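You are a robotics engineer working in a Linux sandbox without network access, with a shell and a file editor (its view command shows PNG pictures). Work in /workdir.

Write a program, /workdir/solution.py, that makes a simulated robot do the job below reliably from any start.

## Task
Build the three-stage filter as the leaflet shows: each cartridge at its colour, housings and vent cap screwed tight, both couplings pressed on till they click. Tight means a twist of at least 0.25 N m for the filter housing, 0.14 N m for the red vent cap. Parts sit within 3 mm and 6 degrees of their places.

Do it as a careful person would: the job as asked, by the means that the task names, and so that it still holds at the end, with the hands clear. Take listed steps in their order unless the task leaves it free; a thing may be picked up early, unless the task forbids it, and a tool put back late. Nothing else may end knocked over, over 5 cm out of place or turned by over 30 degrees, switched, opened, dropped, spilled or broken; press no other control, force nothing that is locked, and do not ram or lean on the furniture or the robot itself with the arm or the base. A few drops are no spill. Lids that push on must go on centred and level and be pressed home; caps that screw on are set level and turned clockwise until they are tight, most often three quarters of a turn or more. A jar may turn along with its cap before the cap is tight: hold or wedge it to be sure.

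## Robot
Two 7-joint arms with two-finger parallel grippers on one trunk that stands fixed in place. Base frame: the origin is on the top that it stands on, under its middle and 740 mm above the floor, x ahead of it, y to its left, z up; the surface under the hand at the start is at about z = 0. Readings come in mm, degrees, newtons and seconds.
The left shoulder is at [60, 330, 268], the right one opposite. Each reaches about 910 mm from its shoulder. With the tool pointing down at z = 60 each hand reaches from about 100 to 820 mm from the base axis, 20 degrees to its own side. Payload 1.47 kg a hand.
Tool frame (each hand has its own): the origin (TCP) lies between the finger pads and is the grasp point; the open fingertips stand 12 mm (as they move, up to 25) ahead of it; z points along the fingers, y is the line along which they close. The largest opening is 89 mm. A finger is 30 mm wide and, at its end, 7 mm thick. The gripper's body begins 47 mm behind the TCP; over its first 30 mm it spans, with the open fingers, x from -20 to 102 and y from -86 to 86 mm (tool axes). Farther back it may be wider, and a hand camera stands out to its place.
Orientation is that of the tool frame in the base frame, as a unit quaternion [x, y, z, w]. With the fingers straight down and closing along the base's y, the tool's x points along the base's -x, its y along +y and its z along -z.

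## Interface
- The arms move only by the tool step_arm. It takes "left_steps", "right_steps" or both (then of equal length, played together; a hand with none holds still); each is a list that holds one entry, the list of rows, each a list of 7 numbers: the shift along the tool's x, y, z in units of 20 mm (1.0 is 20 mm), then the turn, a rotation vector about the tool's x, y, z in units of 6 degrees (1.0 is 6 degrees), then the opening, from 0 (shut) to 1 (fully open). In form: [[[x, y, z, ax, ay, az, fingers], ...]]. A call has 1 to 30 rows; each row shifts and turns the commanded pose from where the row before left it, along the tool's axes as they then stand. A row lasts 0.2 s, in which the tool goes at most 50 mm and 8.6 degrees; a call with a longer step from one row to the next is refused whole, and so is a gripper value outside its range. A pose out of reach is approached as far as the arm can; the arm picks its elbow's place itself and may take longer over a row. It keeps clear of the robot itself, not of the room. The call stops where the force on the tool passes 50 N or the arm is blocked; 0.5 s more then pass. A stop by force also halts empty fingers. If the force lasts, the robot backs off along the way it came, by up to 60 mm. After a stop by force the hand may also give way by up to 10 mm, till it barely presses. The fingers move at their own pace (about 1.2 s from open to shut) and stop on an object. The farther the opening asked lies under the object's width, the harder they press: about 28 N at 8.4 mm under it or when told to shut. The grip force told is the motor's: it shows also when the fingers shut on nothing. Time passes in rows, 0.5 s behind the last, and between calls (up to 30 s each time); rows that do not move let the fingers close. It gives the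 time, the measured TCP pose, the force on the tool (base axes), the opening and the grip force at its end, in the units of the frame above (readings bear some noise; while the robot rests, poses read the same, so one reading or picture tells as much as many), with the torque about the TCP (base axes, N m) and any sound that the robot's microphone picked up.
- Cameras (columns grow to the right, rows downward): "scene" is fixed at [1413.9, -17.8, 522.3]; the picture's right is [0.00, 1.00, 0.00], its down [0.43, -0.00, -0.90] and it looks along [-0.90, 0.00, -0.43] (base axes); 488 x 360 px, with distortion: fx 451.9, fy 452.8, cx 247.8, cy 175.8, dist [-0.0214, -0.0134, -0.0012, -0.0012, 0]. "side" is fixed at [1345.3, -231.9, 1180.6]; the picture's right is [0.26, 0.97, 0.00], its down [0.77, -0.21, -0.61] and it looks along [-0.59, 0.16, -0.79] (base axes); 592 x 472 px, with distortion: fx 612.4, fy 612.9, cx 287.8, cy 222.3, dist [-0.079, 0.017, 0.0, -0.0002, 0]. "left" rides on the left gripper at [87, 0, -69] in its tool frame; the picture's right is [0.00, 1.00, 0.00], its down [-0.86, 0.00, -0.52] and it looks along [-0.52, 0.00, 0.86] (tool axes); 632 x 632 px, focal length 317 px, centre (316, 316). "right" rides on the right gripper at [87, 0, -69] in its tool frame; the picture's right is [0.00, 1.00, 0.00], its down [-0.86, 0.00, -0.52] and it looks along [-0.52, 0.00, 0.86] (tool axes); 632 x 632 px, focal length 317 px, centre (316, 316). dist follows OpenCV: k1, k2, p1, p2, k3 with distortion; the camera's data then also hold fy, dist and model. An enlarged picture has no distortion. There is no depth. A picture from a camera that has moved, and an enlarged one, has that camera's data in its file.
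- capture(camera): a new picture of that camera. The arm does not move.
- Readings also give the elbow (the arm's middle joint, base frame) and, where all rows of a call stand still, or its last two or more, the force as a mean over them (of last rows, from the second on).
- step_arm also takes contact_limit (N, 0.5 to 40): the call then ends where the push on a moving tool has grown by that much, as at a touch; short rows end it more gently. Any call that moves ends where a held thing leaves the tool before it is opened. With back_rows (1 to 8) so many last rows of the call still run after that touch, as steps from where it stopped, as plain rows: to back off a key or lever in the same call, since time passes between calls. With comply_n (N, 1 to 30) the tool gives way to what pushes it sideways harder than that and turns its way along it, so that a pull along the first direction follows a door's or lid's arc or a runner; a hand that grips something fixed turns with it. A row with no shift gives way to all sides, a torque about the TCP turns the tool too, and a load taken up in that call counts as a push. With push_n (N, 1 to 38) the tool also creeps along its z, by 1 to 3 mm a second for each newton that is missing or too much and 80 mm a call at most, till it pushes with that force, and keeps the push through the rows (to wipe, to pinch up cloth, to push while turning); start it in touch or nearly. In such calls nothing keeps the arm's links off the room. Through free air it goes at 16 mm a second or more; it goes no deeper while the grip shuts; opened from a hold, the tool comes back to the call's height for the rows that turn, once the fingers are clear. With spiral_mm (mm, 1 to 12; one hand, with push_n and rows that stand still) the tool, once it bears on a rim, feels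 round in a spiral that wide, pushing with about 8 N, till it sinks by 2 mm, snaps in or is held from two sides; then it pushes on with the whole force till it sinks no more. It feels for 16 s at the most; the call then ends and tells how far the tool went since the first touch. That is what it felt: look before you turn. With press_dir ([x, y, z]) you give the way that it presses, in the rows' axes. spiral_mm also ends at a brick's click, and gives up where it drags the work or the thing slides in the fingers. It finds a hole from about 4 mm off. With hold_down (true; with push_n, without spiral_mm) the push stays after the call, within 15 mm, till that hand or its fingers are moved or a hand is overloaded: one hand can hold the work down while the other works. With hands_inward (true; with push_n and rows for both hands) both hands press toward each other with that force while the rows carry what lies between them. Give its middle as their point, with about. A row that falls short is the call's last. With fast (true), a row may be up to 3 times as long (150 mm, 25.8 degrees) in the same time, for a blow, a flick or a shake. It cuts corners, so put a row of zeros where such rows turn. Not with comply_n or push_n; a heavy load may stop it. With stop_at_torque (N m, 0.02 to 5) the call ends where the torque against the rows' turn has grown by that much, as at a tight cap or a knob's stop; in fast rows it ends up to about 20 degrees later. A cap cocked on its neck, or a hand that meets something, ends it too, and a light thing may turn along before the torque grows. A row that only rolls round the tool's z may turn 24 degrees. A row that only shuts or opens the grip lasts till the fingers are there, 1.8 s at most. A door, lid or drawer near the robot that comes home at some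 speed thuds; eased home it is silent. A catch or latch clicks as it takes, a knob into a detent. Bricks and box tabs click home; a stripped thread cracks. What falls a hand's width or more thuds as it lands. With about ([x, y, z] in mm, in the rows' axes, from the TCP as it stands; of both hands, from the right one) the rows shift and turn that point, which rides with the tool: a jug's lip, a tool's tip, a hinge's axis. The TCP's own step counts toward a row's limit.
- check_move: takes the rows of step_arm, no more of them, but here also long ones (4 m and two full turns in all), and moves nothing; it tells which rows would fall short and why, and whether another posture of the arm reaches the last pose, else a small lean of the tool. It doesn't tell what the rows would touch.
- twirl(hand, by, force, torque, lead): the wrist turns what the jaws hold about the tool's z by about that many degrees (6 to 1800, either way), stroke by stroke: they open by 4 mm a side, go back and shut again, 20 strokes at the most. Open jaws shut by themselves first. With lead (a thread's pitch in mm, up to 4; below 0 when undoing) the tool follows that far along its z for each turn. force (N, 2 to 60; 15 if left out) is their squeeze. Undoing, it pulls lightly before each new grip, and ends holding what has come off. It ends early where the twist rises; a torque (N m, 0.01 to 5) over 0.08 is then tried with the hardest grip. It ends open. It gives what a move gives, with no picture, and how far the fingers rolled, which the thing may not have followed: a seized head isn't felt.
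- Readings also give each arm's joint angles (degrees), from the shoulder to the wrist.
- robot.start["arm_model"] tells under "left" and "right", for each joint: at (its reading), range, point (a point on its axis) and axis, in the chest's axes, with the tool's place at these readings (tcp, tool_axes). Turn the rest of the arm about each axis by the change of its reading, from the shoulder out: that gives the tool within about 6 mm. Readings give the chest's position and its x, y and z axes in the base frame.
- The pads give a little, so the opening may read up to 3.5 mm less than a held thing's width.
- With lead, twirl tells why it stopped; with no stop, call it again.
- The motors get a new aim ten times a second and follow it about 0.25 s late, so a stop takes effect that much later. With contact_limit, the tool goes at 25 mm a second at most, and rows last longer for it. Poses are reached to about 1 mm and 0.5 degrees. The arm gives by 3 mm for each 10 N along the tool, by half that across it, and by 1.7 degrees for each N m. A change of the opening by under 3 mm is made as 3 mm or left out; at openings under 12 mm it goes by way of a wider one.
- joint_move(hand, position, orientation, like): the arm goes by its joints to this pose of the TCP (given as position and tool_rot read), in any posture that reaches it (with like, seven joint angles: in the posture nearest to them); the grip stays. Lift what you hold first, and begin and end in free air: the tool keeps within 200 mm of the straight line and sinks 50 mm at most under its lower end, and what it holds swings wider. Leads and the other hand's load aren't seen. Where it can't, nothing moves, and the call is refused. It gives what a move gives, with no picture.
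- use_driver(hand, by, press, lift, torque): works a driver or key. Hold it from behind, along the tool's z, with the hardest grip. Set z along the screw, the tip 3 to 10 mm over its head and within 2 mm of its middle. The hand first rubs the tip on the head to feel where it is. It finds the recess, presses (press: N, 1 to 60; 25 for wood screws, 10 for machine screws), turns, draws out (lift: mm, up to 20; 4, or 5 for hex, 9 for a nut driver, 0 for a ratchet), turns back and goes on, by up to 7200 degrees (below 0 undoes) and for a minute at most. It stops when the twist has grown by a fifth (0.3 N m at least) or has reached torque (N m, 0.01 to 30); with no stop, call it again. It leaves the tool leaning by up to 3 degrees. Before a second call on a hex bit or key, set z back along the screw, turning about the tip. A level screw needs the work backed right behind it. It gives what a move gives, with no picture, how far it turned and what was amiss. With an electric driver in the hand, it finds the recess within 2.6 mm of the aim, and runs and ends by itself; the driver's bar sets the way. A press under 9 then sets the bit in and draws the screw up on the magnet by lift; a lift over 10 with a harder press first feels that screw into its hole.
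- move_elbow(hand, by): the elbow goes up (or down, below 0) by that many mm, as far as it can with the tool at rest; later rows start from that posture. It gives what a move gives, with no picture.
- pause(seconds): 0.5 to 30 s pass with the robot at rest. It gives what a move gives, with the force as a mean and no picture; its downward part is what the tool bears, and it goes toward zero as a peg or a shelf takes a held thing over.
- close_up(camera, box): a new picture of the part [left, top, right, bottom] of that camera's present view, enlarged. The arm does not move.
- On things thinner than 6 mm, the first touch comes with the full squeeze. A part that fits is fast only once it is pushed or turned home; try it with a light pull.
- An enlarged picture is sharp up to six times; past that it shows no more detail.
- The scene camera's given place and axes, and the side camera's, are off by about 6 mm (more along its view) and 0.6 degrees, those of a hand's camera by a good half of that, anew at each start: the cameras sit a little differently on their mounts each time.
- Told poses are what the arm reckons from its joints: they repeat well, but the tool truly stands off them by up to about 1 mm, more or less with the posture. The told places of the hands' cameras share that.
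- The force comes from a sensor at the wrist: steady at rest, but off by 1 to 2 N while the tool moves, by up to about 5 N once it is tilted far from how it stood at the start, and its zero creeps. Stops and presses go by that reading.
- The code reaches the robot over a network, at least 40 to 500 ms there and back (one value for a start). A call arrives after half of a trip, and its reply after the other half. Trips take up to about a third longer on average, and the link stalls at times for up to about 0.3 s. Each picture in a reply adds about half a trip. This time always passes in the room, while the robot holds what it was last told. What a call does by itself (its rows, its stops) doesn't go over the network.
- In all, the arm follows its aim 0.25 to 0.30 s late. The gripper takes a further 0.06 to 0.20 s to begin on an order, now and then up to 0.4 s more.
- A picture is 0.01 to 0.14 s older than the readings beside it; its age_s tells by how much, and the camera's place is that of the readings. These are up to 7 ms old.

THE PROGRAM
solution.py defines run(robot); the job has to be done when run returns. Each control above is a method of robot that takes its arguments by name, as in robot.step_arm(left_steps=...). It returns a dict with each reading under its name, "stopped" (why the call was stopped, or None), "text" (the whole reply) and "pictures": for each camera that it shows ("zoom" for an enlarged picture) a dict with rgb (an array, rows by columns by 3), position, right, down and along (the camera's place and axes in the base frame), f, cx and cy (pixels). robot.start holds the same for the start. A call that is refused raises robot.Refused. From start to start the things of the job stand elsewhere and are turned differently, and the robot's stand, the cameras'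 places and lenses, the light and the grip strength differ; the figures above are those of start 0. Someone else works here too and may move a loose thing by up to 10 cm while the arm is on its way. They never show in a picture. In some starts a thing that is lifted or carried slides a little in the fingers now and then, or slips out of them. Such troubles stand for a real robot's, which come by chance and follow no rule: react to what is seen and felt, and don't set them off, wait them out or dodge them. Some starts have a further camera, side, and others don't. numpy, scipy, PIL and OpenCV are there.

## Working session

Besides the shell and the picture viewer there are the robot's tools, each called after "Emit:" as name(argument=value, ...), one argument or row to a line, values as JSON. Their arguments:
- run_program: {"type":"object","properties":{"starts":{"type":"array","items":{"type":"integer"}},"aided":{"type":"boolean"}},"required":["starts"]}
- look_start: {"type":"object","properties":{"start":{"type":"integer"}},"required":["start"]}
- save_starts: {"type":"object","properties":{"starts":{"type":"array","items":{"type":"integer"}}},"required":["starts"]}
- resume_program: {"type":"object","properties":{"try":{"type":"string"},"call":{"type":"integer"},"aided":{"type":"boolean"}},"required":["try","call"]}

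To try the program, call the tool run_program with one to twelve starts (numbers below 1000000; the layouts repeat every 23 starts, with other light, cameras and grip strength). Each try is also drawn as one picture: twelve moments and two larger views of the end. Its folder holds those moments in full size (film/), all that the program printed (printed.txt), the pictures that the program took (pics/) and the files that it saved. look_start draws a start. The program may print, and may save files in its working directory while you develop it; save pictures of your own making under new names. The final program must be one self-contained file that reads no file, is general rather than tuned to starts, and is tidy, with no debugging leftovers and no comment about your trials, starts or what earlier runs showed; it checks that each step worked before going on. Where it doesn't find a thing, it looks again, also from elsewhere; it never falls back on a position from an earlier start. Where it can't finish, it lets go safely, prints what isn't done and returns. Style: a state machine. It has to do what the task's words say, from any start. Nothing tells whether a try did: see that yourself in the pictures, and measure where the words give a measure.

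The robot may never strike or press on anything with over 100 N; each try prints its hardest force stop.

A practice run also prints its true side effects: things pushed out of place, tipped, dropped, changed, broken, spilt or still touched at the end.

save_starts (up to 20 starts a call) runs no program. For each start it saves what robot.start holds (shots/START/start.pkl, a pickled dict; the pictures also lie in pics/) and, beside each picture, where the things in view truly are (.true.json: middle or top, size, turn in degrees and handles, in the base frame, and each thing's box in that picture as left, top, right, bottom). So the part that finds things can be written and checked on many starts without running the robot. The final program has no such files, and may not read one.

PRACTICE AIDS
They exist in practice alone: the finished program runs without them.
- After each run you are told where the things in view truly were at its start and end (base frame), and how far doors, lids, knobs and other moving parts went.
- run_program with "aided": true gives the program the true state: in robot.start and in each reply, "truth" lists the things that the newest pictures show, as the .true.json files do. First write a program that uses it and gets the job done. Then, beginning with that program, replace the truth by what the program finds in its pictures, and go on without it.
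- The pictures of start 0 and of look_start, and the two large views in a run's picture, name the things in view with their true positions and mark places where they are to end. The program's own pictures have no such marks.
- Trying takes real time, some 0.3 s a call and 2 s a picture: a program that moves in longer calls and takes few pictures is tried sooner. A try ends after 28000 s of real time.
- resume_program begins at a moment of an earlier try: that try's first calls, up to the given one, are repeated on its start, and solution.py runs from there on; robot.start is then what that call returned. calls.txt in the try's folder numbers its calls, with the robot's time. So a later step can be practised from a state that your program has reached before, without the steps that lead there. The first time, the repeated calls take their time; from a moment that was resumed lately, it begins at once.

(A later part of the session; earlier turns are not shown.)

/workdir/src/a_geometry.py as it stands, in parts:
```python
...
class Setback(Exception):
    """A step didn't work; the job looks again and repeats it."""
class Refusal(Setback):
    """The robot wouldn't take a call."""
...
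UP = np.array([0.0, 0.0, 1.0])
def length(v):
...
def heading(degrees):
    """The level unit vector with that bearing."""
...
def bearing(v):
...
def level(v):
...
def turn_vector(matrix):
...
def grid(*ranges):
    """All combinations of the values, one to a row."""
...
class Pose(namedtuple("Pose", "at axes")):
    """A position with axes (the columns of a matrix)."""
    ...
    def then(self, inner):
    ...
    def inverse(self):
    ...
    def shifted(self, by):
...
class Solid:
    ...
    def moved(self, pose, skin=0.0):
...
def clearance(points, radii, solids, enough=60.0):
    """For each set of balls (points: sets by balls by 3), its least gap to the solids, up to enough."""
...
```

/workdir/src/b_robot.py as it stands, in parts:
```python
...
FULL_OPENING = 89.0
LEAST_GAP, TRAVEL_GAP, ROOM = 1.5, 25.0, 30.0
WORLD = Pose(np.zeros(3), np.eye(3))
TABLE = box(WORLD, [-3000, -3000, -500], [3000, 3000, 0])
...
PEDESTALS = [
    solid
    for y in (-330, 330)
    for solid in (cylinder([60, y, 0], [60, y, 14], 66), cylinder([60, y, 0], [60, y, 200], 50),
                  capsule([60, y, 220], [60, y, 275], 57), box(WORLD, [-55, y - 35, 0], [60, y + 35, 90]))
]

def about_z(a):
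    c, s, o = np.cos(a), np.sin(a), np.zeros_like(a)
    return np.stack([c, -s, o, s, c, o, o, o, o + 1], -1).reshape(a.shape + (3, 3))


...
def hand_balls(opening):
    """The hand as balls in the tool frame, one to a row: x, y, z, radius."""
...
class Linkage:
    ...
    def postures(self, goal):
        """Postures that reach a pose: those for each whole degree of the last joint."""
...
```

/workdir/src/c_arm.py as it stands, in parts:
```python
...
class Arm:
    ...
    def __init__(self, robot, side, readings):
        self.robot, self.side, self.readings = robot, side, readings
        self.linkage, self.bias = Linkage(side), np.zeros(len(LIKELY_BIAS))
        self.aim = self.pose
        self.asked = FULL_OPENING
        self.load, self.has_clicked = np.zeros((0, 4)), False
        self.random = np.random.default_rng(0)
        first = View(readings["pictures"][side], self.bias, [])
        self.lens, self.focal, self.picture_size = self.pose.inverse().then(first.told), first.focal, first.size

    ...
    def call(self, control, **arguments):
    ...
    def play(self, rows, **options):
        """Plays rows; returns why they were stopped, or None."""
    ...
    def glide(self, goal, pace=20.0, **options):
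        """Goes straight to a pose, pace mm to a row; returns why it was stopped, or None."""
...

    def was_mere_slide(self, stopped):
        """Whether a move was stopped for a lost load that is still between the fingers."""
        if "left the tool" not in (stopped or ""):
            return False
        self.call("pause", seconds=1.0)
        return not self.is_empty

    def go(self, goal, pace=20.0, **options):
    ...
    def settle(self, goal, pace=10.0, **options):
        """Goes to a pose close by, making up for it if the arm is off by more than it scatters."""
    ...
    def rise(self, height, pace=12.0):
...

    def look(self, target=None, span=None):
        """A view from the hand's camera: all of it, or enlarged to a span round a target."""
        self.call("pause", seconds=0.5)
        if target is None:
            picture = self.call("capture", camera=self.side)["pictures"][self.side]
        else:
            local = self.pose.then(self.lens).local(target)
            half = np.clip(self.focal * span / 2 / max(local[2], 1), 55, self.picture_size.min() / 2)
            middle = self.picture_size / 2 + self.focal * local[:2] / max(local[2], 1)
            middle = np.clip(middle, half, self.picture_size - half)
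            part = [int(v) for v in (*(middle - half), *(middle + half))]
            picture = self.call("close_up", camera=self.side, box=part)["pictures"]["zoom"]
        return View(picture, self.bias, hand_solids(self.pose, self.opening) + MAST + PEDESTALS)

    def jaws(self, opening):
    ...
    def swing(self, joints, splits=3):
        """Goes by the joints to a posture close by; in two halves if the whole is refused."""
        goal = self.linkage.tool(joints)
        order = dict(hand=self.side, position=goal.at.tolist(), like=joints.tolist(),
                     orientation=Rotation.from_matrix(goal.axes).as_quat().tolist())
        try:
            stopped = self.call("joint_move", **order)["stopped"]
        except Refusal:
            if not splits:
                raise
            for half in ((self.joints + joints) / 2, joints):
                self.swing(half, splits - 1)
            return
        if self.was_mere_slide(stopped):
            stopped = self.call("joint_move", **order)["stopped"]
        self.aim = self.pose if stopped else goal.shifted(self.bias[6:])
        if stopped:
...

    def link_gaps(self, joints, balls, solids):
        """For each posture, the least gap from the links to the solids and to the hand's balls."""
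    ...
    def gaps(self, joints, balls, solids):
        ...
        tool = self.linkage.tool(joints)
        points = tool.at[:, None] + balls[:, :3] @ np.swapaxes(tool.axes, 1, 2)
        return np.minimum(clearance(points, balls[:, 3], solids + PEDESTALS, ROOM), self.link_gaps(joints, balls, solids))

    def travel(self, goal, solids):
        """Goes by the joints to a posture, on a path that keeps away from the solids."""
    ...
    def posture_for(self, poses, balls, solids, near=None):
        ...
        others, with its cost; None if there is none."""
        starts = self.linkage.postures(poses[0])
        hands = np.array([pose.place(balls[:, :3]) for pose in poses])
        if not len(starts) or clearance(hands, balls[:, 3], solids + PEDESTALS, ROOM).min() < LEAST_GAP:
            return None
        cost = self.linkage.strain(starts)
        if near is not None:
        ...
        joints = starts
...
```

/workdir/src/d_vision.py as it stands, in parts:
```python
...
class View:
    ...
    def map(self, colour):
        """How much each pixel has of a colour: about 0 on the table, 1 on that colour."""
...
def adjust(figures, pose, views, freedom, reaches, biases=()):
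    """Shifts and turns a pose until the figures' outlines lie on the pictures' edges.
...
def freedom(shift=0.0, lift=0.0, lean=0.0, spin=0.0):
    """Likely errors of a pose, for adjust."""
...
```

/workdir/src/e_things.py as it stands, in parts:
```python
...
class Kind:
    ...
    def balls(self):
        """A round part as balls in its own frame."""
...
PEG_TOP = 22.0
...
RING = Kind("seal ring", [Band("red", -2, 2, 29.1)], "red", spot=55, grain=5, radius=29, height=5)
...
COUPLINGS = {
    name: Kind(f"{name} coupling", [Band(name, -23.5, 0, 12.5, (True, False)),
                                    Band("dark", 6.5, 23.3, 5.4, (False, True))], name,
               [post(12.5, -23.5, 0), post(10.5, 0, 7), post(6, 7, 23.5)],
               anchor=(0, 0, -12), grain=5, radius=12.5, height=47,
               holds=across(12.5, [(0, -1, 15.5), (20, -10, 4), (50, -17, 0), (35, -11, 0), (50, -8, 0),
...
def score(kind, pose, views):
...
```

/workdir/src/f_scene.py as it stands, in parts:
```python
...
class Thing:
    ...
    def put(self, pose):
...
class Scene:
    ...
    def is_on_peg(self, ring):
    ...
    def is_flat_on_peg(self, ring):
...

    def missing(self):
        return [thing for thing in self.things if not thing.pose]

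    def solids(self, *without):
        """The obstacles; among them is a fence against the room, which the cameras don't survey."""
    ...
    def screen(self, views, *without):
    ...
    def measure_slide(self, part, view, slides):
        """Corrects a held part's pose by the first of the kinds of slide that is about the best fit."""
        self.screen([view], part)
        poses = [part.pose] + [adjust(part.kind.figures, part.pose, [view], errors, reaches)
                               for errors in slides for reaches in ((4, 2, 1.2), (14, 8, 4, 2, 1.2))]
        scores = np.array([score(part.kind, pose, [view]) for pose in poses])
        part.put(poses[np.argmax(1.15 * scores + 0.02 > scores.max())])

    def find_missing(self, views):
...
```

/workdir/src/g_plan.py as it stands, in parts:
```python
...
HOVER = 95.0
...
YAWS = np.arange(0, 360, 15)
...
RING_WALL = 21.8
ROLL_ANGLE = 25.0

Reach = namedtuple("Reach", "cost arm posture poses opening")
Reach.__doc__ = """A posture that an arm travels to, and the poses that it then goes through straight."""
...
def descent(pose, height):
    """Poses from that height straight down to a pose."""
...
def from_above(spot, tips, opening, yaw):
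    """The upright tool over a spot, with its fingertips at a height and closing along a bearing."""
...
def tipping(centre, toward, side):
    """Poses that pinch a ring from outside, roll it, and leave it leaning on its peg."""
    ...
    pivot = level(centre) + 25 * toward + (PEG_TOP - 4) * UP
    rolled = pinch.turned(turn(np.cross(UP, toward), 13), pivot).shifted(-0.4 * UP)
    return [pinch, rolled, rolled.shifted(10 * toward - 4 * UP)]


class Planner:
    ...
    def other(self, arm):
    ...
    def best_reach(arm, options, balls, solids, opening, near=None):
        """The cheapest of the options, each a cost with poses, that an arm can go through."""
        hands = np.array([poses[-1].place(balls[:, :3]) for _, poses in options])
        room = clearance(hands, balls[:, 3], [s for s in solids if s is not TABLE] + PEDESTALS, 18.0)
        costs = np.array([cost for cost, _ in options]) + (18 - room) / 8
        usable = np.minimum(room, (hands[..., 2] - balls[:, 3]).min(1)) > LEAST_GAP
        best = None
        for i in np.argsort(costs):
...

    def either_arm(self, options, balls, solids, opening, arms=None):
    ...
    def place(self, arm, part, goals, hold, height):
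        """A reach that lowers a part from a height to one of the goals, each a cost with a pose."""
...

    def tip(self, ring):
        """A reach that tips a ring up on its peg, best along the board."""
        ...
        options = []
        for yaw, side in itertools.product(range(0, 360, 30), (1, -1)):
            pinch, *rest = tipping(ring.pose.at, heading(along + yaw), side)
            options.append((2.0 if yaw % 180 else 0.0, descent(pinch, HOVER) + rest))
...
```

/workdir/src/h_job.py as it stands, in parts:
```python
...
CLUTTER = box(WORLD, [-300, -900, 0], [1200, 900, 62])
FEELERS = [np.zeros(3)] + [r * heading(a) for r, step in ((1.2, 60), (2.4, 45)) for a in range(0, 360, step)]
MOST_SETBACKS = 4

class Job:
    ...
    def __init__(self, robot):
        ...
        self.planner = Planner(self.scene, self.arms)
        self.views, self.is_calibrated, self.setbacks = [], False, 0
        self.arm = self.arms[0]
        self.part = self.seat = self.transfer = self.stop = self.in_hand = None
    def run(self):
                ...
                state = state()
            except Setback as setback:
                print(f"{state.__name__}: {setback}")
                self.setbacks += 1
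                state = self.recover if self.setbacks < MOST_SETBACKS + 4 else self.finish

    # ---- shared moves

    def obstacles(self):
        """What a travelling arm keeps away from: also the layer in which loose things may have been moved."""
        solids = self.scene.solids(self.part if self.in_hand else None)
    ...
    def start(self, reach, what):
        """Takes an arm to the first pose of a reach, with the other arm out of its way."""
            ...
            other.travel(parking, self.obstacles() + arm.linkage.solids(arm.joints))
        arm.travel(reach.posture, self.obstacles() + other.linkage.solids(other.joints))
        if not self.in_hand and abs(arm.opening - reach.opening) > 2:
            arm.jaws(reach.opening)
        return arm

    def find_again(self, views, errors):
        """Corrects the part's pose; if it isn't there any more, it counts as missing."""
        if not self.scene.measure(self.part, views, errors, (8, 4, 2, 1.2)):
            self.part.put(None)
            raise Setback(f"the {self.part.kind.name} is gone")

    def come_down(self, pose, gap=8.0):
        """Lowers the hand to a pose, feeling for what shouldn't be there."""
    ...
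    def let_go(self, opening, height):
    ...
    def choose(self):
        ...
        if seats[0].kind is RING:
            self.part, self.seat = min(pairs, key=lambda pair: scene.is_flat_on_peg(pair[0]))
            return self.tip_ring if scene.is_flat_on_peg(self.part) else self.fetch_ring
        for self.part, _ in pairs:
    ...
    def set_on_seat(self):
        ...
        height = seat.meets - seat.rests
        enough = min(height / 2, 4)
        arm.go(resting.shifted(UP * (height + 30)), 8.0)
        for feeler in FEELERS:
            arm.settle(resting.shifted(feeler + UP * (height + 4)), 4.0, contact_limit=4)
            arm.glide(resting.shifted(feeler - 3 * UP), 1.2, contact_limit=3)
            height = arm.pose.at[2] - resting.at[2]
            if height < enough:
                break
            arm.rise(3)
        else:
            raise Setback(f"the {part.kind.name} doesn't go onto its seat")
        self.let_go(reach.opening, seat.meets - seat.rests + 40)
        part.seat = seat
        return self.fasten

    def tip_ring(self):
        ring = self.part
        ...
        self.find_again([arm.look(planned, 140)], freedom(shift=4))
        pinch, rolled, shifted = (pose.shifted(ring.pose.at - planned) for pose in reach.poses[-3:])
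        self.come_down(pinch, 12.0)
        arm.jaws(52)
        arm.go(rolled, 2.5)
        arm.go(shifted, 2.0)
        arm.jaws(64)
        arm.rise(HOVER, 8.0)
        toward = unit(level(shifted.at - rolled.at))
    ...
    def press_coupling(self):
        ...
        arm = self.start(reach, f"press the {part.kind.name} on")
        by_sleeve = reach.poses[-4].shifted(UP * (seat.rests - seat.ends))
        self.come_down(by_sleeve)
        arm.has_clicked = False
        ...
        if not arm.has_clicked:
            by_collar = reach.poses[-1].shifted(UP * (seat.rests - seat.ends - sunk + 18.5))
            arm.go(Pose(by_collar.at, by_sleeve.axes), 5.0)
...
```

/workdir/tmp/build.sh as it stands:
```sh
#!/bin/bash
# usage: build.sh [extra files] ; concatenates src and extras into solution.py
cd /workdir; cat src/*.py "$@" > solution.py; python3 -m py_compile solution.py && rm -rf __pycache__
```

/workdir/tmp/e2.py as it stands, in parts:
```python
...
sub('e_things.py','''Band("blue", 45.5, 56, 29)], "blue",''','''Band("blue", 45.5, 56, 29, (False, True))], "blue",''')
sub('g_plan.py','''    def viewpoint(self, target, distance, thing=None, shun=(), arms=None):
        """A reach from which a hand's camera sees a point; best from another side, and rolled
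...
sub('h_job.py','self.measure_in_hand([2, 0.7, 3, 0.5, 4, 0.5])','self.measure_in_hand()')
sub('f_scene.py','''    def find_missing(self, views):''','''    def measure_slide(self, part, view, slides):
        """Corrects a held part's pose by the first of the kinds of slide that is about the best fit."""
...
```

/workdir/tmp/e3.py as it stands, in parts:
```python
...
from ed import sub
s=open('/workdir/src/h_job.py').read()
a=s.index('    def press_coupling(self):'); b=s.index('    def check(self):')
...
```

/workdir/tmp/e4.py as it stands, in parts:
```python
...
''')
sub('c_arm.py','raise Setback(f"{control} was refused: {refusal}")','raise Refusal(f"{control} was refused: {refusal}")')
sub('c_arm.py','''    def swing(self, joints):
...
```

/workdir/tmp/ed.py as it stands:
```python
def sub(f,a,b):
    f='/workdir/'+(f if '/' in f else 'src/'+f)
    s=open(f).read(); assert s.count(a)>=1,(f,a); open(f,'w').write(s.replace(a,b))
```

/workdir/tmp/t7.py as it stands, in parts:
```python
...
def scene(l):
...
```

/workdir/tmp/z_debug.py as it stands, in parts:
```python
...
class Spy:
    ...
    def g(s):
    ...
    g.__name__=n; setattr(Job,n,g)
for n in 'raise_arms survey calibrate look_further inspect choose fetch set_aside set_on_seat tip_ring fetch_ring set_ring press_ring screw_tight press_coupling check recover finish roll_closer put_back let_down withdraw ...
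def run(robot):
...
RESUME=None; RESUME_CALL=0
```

```bash
cd /workdir && cp -r src tmp/src_bak_051 && cat > tmp/p1.py <<'EOF'
import sys; sys.path.insert(0,'tmp')
from ed import sub
# 1 slides
sub('f_scene.py','''        """Corrects a held part's pose by the first of the kinds of slide that is about the best fit."""
        self.screen([view], part)
        poses = [part.pose] + [adjust(part.kind.figures, part.pose, [view], errors, reaches)
                               for errors in slides for reaches in ((4, 2, 1.2), (14, 8, 4, 2, 1.2))]
        scores = np.array([score(part.kind, pose, [view]) for pose in poses])
        part.put(poses[np.argmax(1.15 * scores + 0.02 > scores.max())])
''','''        """Corrects a held part's pose, if the view plainly shows a slide, by the first kind that fits well."""
        self.screen([view], part)
        poses = [part.pose] + [adjust(part.kind.figures, part.pose, [view], errors, reaches)
                               for errors in slides for reaches in ((4, 2, 1.2), (14, 8, 4, 2, 1.2))]
        scores = np.array([score(part.kind, pose, [view]) for pose in poses])
        if scores.max() > max(0.45, scores[0] + 0.15):
            part.put(poses[np.argmax(1.15 * scores + 0.02 > scores.max())])
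''')
# 2 spiral
sub('h_job.py','''        enough = min(height / 2, 4)
        arm.go(resting.shifted(UP * (height + 30)), 8.0)
        for feeler in FEELERS:
            arm.settle(resting.shifted(feeler + UP * (height + 4)), 4.0, contact_limit=4)
            arm.glide(resting.shifted(feeler - 3 * UP), 1.2, contact_limit=3)
            height = arm.pose.at[2] - resting.at[2]
            if height < enough:
                break
            arm.rise(3)
        else:
            raise Setback(f"the {part.kind.name} doesn't go onto its seat")
        self.let_go(reach.opening, seat.meets - seat.rests + 40)
''','''        arm.go(resting.shifted(UP * (height + 30)), 8.0)
        arm.settle(resting.shifted(UP * (height + 14)), 4.0, contact_limit=4)
        for _ in range(3):
            arm.glide(Pose(level(arm.aim.at) + UP * (resting.at[2] - 5), resting.axes), 1.2, contact_limit=3)
            if arm.feel_in(12 if part.kind in COUPLINGS.values() else 8) and arm.pose.at[2] < resting.at[2] + 10:
                break
            arm.rise(3, 3.0)
        else:
            raise Setback(f"the {part.kind.name} doesn't go onto its seat")
        self.let_go(reach.opening, height + 40)
''')
sub('h_job.py','''FEELERS = [np.zeros(3)] + [r * heading(a) for r, step in ((1.2, 60), (2.4, 45)) for a in range(0, 360, step)]
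''','')
sub('c_arm.py','''    def look(self, target=None, span=None):''','''    def feel_in(self, force):
        """Presses what the hand holds down while feeling round for its seat; tells whether that was found."""
        down = (-UP @ self.aim.axes).tolist()
        stopped = self.play([np.zeros(6)] * 2, push_n=force, spiral_mm=6, press_dir=down)
        self.aim = self.pose
        return "it sank" in (stopped or "") or self.has_clicked

    def look(self, target=None, span=None):''')
sub('h_job.py','''        by_sleeve = reach.poses[-4].shifted(UP * (seat.rests - seat.ends))
''','''        proud = np.clip(part.pose.at[2] - seat.ends, 3, seat.rests - seat.ends)
        by_sleeve = reach.poses[-4].shifted(UP * proud)
''')
sub('h_job.py','UP * (seat.rests - seat.ends - sunk + 18.5)','UP * (proud - sunk + 18.5)')
# 4 tipping
sub('g_plan.py','''pivot).shifted(-0.4 * UP)
    return [pinch, rolled, rolled.shifted(10 * toward - 4 * UP)]''','''pivot).shifted(0.4 * UP)
    leaning = rolled.shifted(10 * toward - 4.5 * UP)
    return [pinch, rolled, rolled.shifted(6.5 * toward), leaning, leaning.shifted(HOVER * UP)]''')
sub('g_plan.py','for yaw, side in itertools.product(range(0, 360, 30), (1, -1)):\n            pinch','for yaw, side in itertools.product(YAWS, (1, -1)):\n            pinch')
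sub('h_job.py','''        pinch, rolled, shifted = (pose.shifted(ring.pose.at - planned) for pose in reach.poses[-3:])
''','''        pinch, rolled, shifted, leaning = (pose.shifted(ring.pose.at - planned) for pose in reach.poses[-5:-1])
''')
sub('h_job.py','''        arm.go(shifted, 2.0)
''','''        arm.go(shifted, 2.0)
        arm.glide(leaning, 1.0, contact_limit=2.5)
''')
# 3 keep-out
sub('b_robot.py','''

def about_z(a):''','''PEDESTAL_ZONES = [solid.moved(WORLD, 11.0) for solid in PEDESTALS]


def about_z(a):''')
sub('c_arm.py','''        return np.minimum(clearance(points, balls[:, 3], solids + PEDESTALS, ROOM), self.link_gaps(joints, balls, solids))''',
'''        hand_gaps = clearance(points, balls[:, 3], solids + PEDESTAL_ZONES, ROOM)
        return np.minimum(hand_gaps, self.link_gaps(joints, balls, solids))''')
sub('c_arm.py','''        starts = self.linkage.postures(poses[0])
        hands = np.array([pose.place(balls[:, :3]) for pose in poses])
        if not len(starts) or clearance(hands, balls[:, 3], solids + PEDESTALS, ROOM).min() < LEAST_GAP:
            return None
''','''        if any(length(poses[0].at - pose.at) < 20 and length(turn_vector(pose.axes.T @ poses[0].axes)) < 12
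               for pose in self.refused):
            return None
        starts = self.linkage.postures(poses[0])
        hands = np.array([pose.place(balls[:, :3]) for pose in poses])
        if not len(starts) or clearance(hands, balls[:, 3], solids + PEDESTAL_ZONES, ROOM).min() < LEAST_GAP:
            return None
''')
sub('c_arm.py','''        self.load, self.has_clicked = np.zeros((0, 4)), False
''','''        self.load, self.has_clicked, self.refused = np.zeros((0, 4)), False, []
''')
sub('c_arm.py','''            if not splits:
                raise
            for half''','''            if not splits:
                if self.glide(goal.shifted(self.bias[6:])):
                    raise
                return
            for half''')
sub('c_arm.py','''    def was_mere_slide(self, stopped):''','''    def try_out(self, poses):
        """Asks the robot whether it would go straight through the poses."""
        steps = [a.inverse().then(b) for a, b in zip([self.aim] + poses, poses)]
        rows = [[*map(float, step.at / 20), *map(float, turn_vector(step.axes) / 6), self.asked / FULL_OPENING]
                for step in steps]
        short = self.call("check_move", **{self.side + "_steps": [rows]}).get(self.side + " hand would fall short")
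        if short:
            raise Refusal(f"the {self.side} hand would fall short: {short}")

    def was_mere_slide(self, stopped):''')
sub('h_job.py','''        arm.travel(reach.posture, self.obstacles() + other.linkage.solids(other.joints))
        if not self.in_hand and abs(arm.opening - reach.opening) > 2:
            arm.jaws(reach.opening)
        return arm
''','''        try:
            arm.travel(reach.posture, self.obstacles() + other.linkage.solids(other.joints))
            if not self.in_hand and abs(arm.opening - reach.opening) > 2:
                arm.jaws(reach.opening)
            if reach.poses[1:]:
                arm.try_out(reach.poses[1:])
        except Refusal:
            arm.refused.append(reach.poses[0])
            raise
        return arm
''')
sub('h_job.py','''            except Setback as setback:
                print(f"{state.__name__}: {setback}")
                self.setbacks += 1
                state = self.recover if self.setbacks < MOST_SETBACKS + 4 else self.finish
''','''            except Setback as setback:
                print(f"{state.__name__}: {setback}")
                needs_other_reach = isinstance(setback, Refusal) and self.setbacks < MOST_SETBACKS
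                self.setbacks += 0.25 if needs_other_reach else 1
                if not needs_other_reach:
                    state = self.recover if self.setbacks < MOST_SETBACKS + 4 else self.finish
                elif state == self.fetch:
                    state = self.choose
''')
sub('g_plan.py','''        hands = np.array([poses[-1].place(balls[:, :3]) for _, poses in options])
        room = clearance(hands, balls[:, 3], [s for s in solids if s is not TABLE] + PEDESTALS, 18.0)
        costs = np.array([cost for cost, _ in options]) + (18 - room) / 8
        usable = np.minimum(room, (hands[..., 2] - balls[:, 3]).min(1)) > LEAST_GAP
''','''        lowest = [min(poses, key=lambda pose: pose.at[2]) for _, poses in options]
        hands = np.array([pose.place(balls[:, :3]) for pose in lowest])
        room = clearance(hands, balls[:, 3], [solid for solid in solids if solid is not TABLE], 18.0)
        own_room = clearance(hands, balls[:, 3], PEDESTAL_ZONES, 24.0)
        costs = np.array([cost for cost, _ in options]) + (18 - room) / 8 + (24 - own_room) / 5
        usable = np.min([room, own_room, (hands[..., 2] - balls[:, 3]).min(1)], 0) > LEAST_GAP
''')
EOF
python3 tmp/p1.py && tmp/build.sh tmp/z_debug.py && cat tmp/t7.py | head -60; cat tmp/u4.py | head -40
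```

```text
from t9 import *
def scene(l):
    j=fakejob(l); S=j.scene
    for t,p in zip(S.things,pickle.load(open(f'scene{l}.pkl','rb'))):
        if p is None: p=(np.array([212,93,23.5]),np.eye(3))
        p=Pose(*p)
        if t.kind is CAP: p=Pose(level(p.at)+UP*10,np.eye(3))
        t.put(p)
    return j,S,j.planner
SW=[-25, -50, -75, -25, 25, 50, 75]
if __name__=='__main__':
  for l in map(int,sys.argv[1:]):
    j,S,P=scene(l); t0=time.time(); line=f'{l}:'
    while j.open_seats():
        seats=j.open_seats(); k=seats[0].kind
        pairs=[(p,s) for s in seats for p in S.parts if p.kind is s.kind and not p.seat]
        if k is RING:
            p,seat=pairs[0]; r=P.tip(p)
            if not r: line+=' TIPFAIL'
            else:
                tw=unit(level(r.poses[-1].at-r.poses[-2].at)); p.put(Pose(p.pose.at+10*tw,turn(np.cross(UP,tw),18)))
                r=P.pick_ring(p)
                if not r: line+=' RPICKFAIL'
                else:
                    m=P.mounting_ring(r.arm,p,seat,Hold(p.pose.inverse().then(r.poses[-1]),12,0)); line+=' r'+r.arm.side[0]+('' if m else 'MOUNTFAIL')
        else:
            r=P.next_transfer(pairs)
            if not r: line+=f' {k.name[:3]}FAIL'; p,seat=pairs[0]
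            else:
                p,seat,t=r
                line+=f" {p.kind.name[:3]} {t.pick.arm.side[0]}{angle(t.hold.tool.axes[:,2],-UP):.0f}"+('' if t.stop is None else 'S'+('l' if is_lying(t.stop) else 'u'))
        p.seat=seat; p.put(S.seat_pose(seat,seat.rests)); k=p.kind
        if k is CAP: f=P.over_seat(p,56,25,39,SW)
        elif k is HOUSING: f=P.over_seat(p,140,57,71,SW)
        elif k is RING: f=P.over_seat(p,39,50,50,[],[0,90,180,270])
        elif 'coup' in k.name: f=P.over_seat(p,46,25,38,[30,60,90])
        else: f=True
        if not f: line+=' NOFASTEN'
        p.put(S.seat_pose(seat,seat.ends)); p.is_home=True
    print(line,round(time.time()-t0),flush=True)
import sys; sys.path.insert(0,'/workdir/tmp')
from t9 import *
def restore(j,f):
    S=pickle.load(open(f,'rb')); seats=[x for st in ASSEMBLY for x in st]
    for t,(p,k,h,i) in zip(j.scene.things,S['things']): t.put(p and Pose(*p)); t.seat=None if k is None else seats[k]; t.is_home=h; t.is_inspected=i
    j.is_calibrated=True
if __name__=='__main__':
  for s,f in ((28,'040_start28/state_655'),(29,'040_start29/state_554')):
    j=fakejob(s); restore(j,f'/workdir/runs/{f}.pkl')
    print(j.choose().__name__)
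    pick=j.transfer.pick; arm=pick.arm
    m=j.planner.mounting(arm,j.part,j.seat,j.transfer.hold)
    a,b=pick.posture,m.posture
    count = int(np.abs((b - a) * JOINT_WEIGHT).max() / 40) + 1
    for q in np.linspace(a,b,count+1):
        t=arm.linkage.tool(q); print(q,t.at,t.axes[:,2].round(2),arm.linkage.chain(q)[1])
```

```bash
cd /workdir/tmp && sed -i 's/r.poses\[-1\].at-r.poses\[-2\].at/r.poses[-3].at-r.poses[-4].at/' t7.py && head -20 t9.py && (OMP_NUM_THREADS=1 python3 t7.py 0 1 2 3 4 5 6 7 8 9 10 11 > a.txt & OMP_NUM_THREADS=1 python3 t7.py 12 13 14 15 16 17 18 19 20 21 22 > b.txt; wait; cat a.txt b.txt)
```

```text
from dev import *
import pickle
class FR: 
    Refused=Exception
def fakejob(s):
    st=pickle.load(open(f'/workdir/shots/{s}/start.pkl','rb'))
    r=FR(); r.start=st
    return Job(r)
if __name__=='__main__':
    j=fakejob(23)
    for arm in j.arms:
        mirror = np.array([1, np.sign(arm.linkage.shoulder[1]), 1])
        for eye, target in SURVEY:
            p=viewing(eye * mirror, target * mirror, -90)
            b=hand_balls(89)
            sol=j.obstacles()
            print(arm.side,p.at,p.axes[:,2],p.axes[:,0],len(arm.linkage.postures(p)),[round(float(clearance(p.place(b[:,:3])[None],b[:,3],[s])[0])) for s in sol])
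0: ven r15 rr rl rl whi l0 bla l0 ora l0 hou r90 hou r75 hou l105Sl blu r50 gre r50 15
1: ven r15 rr rr rr whi l0 bla l0 ora l0 hou l45 hou r75 hou r150Sl blu l50 gre r50 13
2: ven l0 rl rl rl whi l45 bla l0 ora l15 hou l60 hou l75 hou l75 blu l90Sl gre l35 17
3: ven r15 rr rr rr whi l0 bla l0 ora l0 hou r45 hou r120Sl houFAIL blu l50 gre r50 18
4: ven r30 rr rr rr whi l0 bla l0 ora l0 hou r45 hou r90 hou l105Sl blu l50 gre r90Sl 14
5: ven r0 rr rr rr whi l0 bla l0 ora l0 hou r75 hou r60 hou r60 blu l70 gre r50 13
6: ven r15 rr rr rr whi l0 bla l0 ora l0 hou r90 hou r45 hou l45 blu l50 gre r90Sl 15
7: ven r15 rr rr rr whi l0 bla l0 ora l0 hou r45 hou l45 hou l75 blu l50 gre r20 13
8: ven r0 rl RPICKFAIL rl whi r0 bla l0 ora l15 hou r60 hou r45 hou r45 gre r50 blu r110Sl 15
9: ven r0 rl rr rr whi l0 bla l0 ora l0 hou r75 hou r45 hou l45 blu r50 gre l50 14
10: ven r15 rr rr rr whi l0 bla r0 ora l0 hou r90 hou r75 hou r120Sl blu r70 gre r50 17
11: ven r30 rr rr rr whi l0 bla l0 ora l0 hou r90 hou r45 houFAIL blu l50 gre r0 19
12: ven r0 rr rr rr whi l0 bla l0 ora l15 hou r45 hou l45 hou r90 blu l50 gre l20 10
13: ven r0 rr rr rr whi l0 bla l0 ora l0 hou r45 hou r45 hou r90 blu r70 gre r90Sl 16
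14: ven r15 rl rl rl whi l0 bla l0 ora l0 hou r90 hou r45 hou r45 blu l90Sl gre r90Sl 18
15: ven r0 RPICKFAIL RPICKFAIL rl whi l0 bla l0 ora l0 hou l0 hou r90 hou r75Sl blu l50 gre l0 10
16: ven r0 rr rr rr whi l0 bla l0 ora l0 hou r45 hou r75 hou r60 blu r70 gre r0 9
17: ven l0 rl rl rl whi l30 bla l0 ora l0 hou l60 hou l60 hou l90 blu r50 gre l35 11
18: ven l0 rr rl rr whi l0 bla l0 ora l0 hou l90 hou l60 hou r120Sl blu l50 gre r90Sl 17
19: ven r0 rr rl rl whi r0 bla l0 ora l0 hou r45 hou r45 hou r45 blu r70 gre l90Sl 13
20: ven r15 rl rr rr whi l0 bla l0 ora l0 hou l45 hou r0 hou r120Sl blu r90Sl gre r90Sl 22
21: ven r15 rr rr rr whi l0 bla r0 ora l0 hou r45 hou r45 hou r90 blu l50 gre r50 11
22: ven r15 rr rr rr whi l0 bla l0 ora l0 hou r45 hou r45 hou r45 blu l50 gre r70 12
```

```bash
cd /workdir/tmp && cat > v1.py <<'EOF'
from t7 import *
np.set_printoptions(precision=1,suppress=True,linewidth=200)
for l in (8,15,2,14,17):
    j,S,P=scene(l); print('L',l,'board',S.board.pose.at,bearing(S.board.pose.axes[:,0]).round())
    for p in S.parts[:3]:
        d=min(length(level(p.pose.at-a.linkage.shoulder)) for a in j.arms)
        print(' ring',p.pose.at,'dist',d.round())
        if d>200: continue
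        a=min(j.arms,key=lambda a:length(level(p.pose.at-a.linkage.shoulder))); away=bearing(p.pose.at-a.linkage.shoulder)
        rows=[]
        for yaw in range(0,360,15):
            tw=heading(away+yaw); g=[]
            for side in (1,-1):
                poses=tipping(p.pose.at,tw,side); poses=[poses[0].shifted(UP*HOVER)]+poses
                b=np.vstack([hand_balls(55), hand_balls(64)])
                g.append(clearance(np.array([q.place(b[:,:3]) for q in poses]),b[:,3],PEDESTALS).min())
            c=p.pose.at+11*tw
            for flip in (0,180):
                q=from_above(c-RING_WALL*tw,PEG_TOP,12,away+yaw+flip); b=np.vstack([hand_balls(12), hand_balls(24)])
                g.append(clearance(np.array([x.place(b[:,:3]) for x in descent(q,HOVER)]),b[:,3],PEDESTALS).min())
            if min(max(g[:2]),max(g[2:]))>5: print('   yaw',yaw,np.array(g))
EOF
python3 v1.py
```

```text
L 8 board [ 151.7 -248.1    0. ] 138.0
 ring [ 213.7 -304.9   20.5] dist 156.0
   yaw 0 [21.2 21.2 24.5 24.5]
   yaw 15 [25.4 25.4 28.  28. ]
   yaw 30 [36.9 36.9 36.4 36.4]
   yaw 45 [32.7 47.5 21.9 38.4]
   yaw 60 [10.  39.2  0.6 32.5]
   yaw 75 [ -7.8  33.7 -13.6  30.3]
   yaw 90 [-15.1  31.7 -14.4  32.2]
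   yaw 105 [-19.9  26.4  -1.4  37.8]
   yaw 120 [-17.   19.3  19.5  46.4]
   yaw 135 [-0.  12.  43.2 56. ]
   yaw 225 [12.  -0.  56.  43.2]
   yaw 240 [ 19.3 -17.   46.4  19.5]
   yaw 255 [ 26.4 -19.9  37.8  -1.4]
   yaw 270 [ 31.7 -15.1  32.2 -14.4]
   yaw 285 [ 33.7  -7.8  30.3 -13.6]
   yaw 300 [39.2 10.  32.5  0.6]
   yaw 315 [47.5 32.7 38.4 21.9]
   yaw 330 [36.9 36.9 36.4 36.4]
   yaw 345 [25.4 25.4 28.  28. ]
 ring [ 149.9 -248.9   20.5] dist 121.0
 ring [  86.6 -192.4   20.5] dist 140.0
   yaw 0 [6.6 6.6 9.  9. ]
   yaw 15 [11.1 11.1 12.8 12.8]
   yaw 30 [23.1 23.1 20.9 20.9]
   yaw 45 [20.5 32.4  9.6 23.1]
   yaw 60 [ -2.8  23.9 -12.9  17. ]
   yaw 75 [-22.2  18.2 -28.7  14.8]
   yaw 90 [-30.6  16.1 -29.7  16.7]
   yaw 105 [-35.1  11.4 -15.   22.6]
   yaw 255 [ 11.4 -35.1  22.6 -15. ]
   yaw 270 [ 16.1 -30.6  16.7 -29.7]
   yaw 285 [ 18.2 -22.2  14.8 -28.7]
   yaw 300 [ 23.9  -2.8  17.  -12.9]
   yaw 315 [32.4 20.5 23.1  9.6]
   yaw 330 [23.1 23.1 20.9 20.9]
   yaw 345 [11.1 11.1 12.8 12.8]
L 15 board [184.3 294.2   0. ] 51.0
 ring [130.1 230.4  20.5] dist 122.0
   yaw 45 [ 7.4 14.7 -3.5  5.2]
   yaw 315 [14.7  7.4  5.2 -3.5]
 ring [183.3 296.6  20.5] dist 128.0
   yaw 30 [12.7 12.7  8.7  8.7]
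   yaw 45 [11.5 20.5  0.6 11.1]
   yaw 315 [20.5 11.5 11.1  0.6]
   yaw 330 [12.7 12.7  8.7  8.7]
 ring [236.3 362.3  20.5] dist 179.0
   yaw 0 [43.7 43.7 47.7 47.7]
   yaw 15 [47.6 47.6 51.1 51.1]
   yaw 30 [58.4 58.4 59.7 59.7]
   yaw 45 [52.5 60.  42.1 60. ]
   yaw 60 [30.8 60.  22.1 56. ]
   yaw 75 [14.6 57.1  9.6 53.9]
   yaw 90 [ 8.4 55.3  8.9 55.7]
   yaw 105 [ 3.4 49.5 20.3 60. ]
   yaw 120 [ 5.8 42.7 39.7 60. ]
   yaw 135 [20.7 33.6 60.  60. ]
   yaw 150 [18.1 18.1 60.  60. ]
   yaw 165 [ 7.3  7.3 60.  60. ]
   yaw 195 [ 7.3  7.3 60.  60. ]
   yaw 210 [18.1 18.1 60.  60. ]
   yaw 225 [33.6 20.7 60.  60. ]
   yaw 240 [42.7  5.8 60.  39.7]
   yaw 255 [49.5  3.4 60.  20.3]
   yaw 270 [55.3  8.4 55.7  8.9]
   yaw 285 [57.1 14.6 53.9  9.6]
   yaw 300 [60.  30.8 56.  22.1]
   yaw 315 [60.  52.5 60.  42.1]
   yaw 330 [58.4 58.4 59.7 59.7]
   yaw 345 [47.6 47.6 51.1 51.1]
L 2 board [520.6 115.5   0. ] 19.0
 ring [440.9  88.   20.5] dist 451.0
 ring [521.4 115.8  20.5] dist 509.0
 ring [601.7 143.3  20.5] dist 573.0
L 14 board [ 209.4 -249.3    0. ] 140.0
 ring [ 272.9 -304.3   20.5] dist 214.0
 ring [ 207.9 -250.1   20.5] dist 168.0
   yaw 0 [33.  33.  36.6 36.6]
   yaw 15 [37.  37.  40.2 40.2]
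   yaw 30 [48.1 48.1 48.6 48.6]
   yaw 45 [43.  59.5 32.3 50.6]
   yaw 60 [20.8 51.4 11.7 44.8]
   yaw 75 [ 3.9 46.  -1.4 42.7]
   yaw 90 [-2.7 44.1 -2.2 44.5]
   yaw 105 [-7.7 38.5  9.9 50. ]
   yaw 120 [-5.1 31.6 29.9 58.4]
   yaw 135 [10.7 23.3 53.4 60. ]
   yaw 150 [ 7.5  7.5 60.  60. ]
   yaw 210 [ 7.5  7.5 60.  60. ]
   yaw 225 [23.3 10.7 60.  53.4]
   yaw 240 [31.6 -5.1 58.4 29.9]
   yaw 255 [38.5 -7.7 50.   9.9]
   yaw 270 [44.1 -2.7 44.5 -2.2]
   yaw 285 [46.   3.9 42.7 -1.4]
   yaw 300 [51.4 20.8 44.8 11.7]
   yaw 315 [59.5 43.  50.6 32.3]
   yaw 330 [48.1 48.1 48.6 48.6]
   yaw 345 [37.  37.  40.2 40.2]
 ring [ 143.1 -195.5   20.5] dist 158.0
   yaw 0 [23.4 23.4 26.8 26.8]
   yaw 15 [27.6 27.6 30.4 30.4]
   yaw 30 [39.  39.  38.7 38.7]
   yaw 45 [34.6 49.8 23.9 40.7]
   yaw 60 [12.1 41.5  2.7 34.9]
   yaw 75 [ -5.6  36.  -11.3  32.7]
   yaw 90 [-12.7  34.1 -12.1  34.6]
   yaw 105 [-17.5  28.7   0.7  40.2]
   yaw 120 [-14.7  21.7  21.4  48.7]
   yaw 135 [ 2.  14.1 45.2 58.4]
   yaw 225 [14.1  2.  58.4 45.2]
   yaw 240 [ 21.7 -14.7  48.7  21.4]
   yaw 255 [ 28.7 -17.5  40.2   0.7]
   yaw 270 [ 34.1 -12.7  34.6 -12.1]
   yaw 285 [ 36.   -5.6  32.7 -11.3]
   yaw 300 [41.5 12.1 34.9  2.7]
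   yaw 315 [49.8 34.6 40.7 23.9]
   yaw 330 [39.  39.  38.7 38.7]
   yaw 345 [27.6 27.6 30.4 30.4]
L 17 board [465.1 125.9   0. ] 20.0
 ring [385.3  97.8  20.5] dist 400.0
 ring [466.1 126.5  20.5] dist 454.0
 ring [545.8 155.3  20.5] dist 516.0
```

```bash
cd /workdir && cat > tmp/p2.py <<'EOF'
import sys; sys.path.insert(0,'tmp')
from ed import sub
sub('g_plan.py','''    def tip(self, ring):''','''    def span(self, spot):
        """How far a spot lies from the nearer shoulder."""
        return min(length(level(spot - arm.linkage.shoulder)) for arm in self.arms)

    def pulling(self, board, rings):
        """A reach that takes the board across its width and pulls its rings away from the pedestals."""
        solids, options = self.scene.solids(board, *rings), []
        outline = board.pose.place(grid(np.linspace(-125, 125, 11), [-35, 35], [6]))
        for way, along, flip in itertools.product(BOARD_SHIFT * heading(YAWS), (-105, 0, 105), (90, 270)):
            gap = clearance((outline + way)[None], np.zeros(len(outline)), solids + PEDESTALS)[0]
            gain = min(self.span(ring.pose.at + way) for ring in rings)
            grip = from_above(board.pose.place([along, 0, 0]), 2, 70, bearing(board.pose.axes[:, 0]) + flip)
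            options.append((50 * (gap < 3) - gain / 3, descent(grip, HOVER) + [grip.shifted(way)]))
        return self.either_arm(options, np.vstack([hand_balls(70), hand_balls(82)]), solids, 82)

    def tip(self, ring):''')
sub('g_plan.py','ROLL_ANGLE = 25.0\n','ROLL_ANGLE = 25.0\nBOARD_SHIFT = 32.0\n')
sub('h_job.py','''            self.part, self.seat = min(pairs, key=lambda pair: scene.is_flat_on_peg(pair[0]))
''','''            if not self.is_board_moved and any(self.planner.span(ring.pose.at) < 150 for ring in scene.rings_on_pegs()):
                return self.pull_board
            self.part, self.seat = min(pairs, key=lambda pair: scene.is_flat_on_peg(pair[0]))
''')
sub('h_job.py','''        self.views, self.is_calibrated, self.setbacks = [], False, 0
''','''        self.views, self.is_calibrated, self.is_board_moved, self.setbacks = [], False, False, 0
''')
sub('h_job.py','''    def tip_ring(self):''','''    def pull_board(self):
        """Makes room for the hand between the rings and an arm's pedestal."""
        self.part = board = self.scene.board
        rings, planned = self.scene.rings_on_pegs(), board.pose
        reach = self.planner.pulling(board, rings)
        arm = self.start(reach, "pull the board")
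        self.find_again([arm.look()], freedom(shift=3, spin=1))
        grip, end = (board.pose.then(planned.inverse().then(pose)) for pose in reach.poses[-2:])
        self.come_down(grip)
        arm.jaws(0)
        self.is_board_moved = True
        arm.glide(end, 2.0, contact_limit=6)
        for thing in (board, *rings):
            thing.put(thing.pose.shifted(level(arm.pose.at - grip.at)))
        arm.jaws(reach.opening)
        arm.rise(HOVER)
        return self.choose

    def tip_ring(self):''')
sub('f_scene.py','''    def missing(self):''','''    def rings_on_pegs(self):
        return [part for part in self.parts if part.kind is RING and self.is_on_peg(part)]

    def missing(self):''')
sub('tmp/z_debug.py','roll_closer put_back','roll_closer pull_board put_back')
sub('tmp/t7.py','''            p,seat=pairs[0]; r=P.tip(p)
''','''            if not j.is_board_moved and any(P.span(x.pose.at)<150 for x in S.rings_on_pegs()):
                rs=S.rings_on_pegs(); r=P.pulling(S.board,rs); w=r.poses[-1].at-r.poses[-2].at; j.is_board_moved=True
                for x in (S.board,*rs): x.put(x.pose.shifted(w))
                line+=f' PULL{r.arm.side[0]} {bearing(w):.0f} {r.cost:.0f} {[round(P.span(x.pose.at)) for x in rs]}'
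            p,seat=pairs[0]; r=P.tip(p)
            if r: line+=f' {(bearing(r.poses[-3].at-r.poses[-4].at)-bearing(S.board.pose.axes[:,0]))%180:.0f}'
''')
EOF
python3 tmp/p2.py && tmp/build.sh tmp/z_debug.py && cd tmp && python3 t7.py 8 15 14
```

```text
8: ven r0 PULLl 45 -50 [183, 153, 168] 180 rl 180 rl 0 rl whi r0 bla l0 ora l15 hou r60 hou r45 hou r45 gre r50 blu r110Sl 16
15: ven r0 PULLl -45 -48 [153, 156, 199] 180 rr 0 rr 0 rr whi l0 bla l0 ora l0 hou l0 hou r90 hou r75Sl blu l50 gre l0 12
14: ven r15 105 rl 0 rl 0 rl whi l0 bla l0 ora l0 hou r90 hou r45 hou r45 blu l90Sl gre r90Sl 18
```

```bash
cd /workdir && tmp/build.sh tmp/z_debug.py && grep -c "def pull_board" solution.py && grep -c "^RESUME='" solution.py
```

```text
1
0
```

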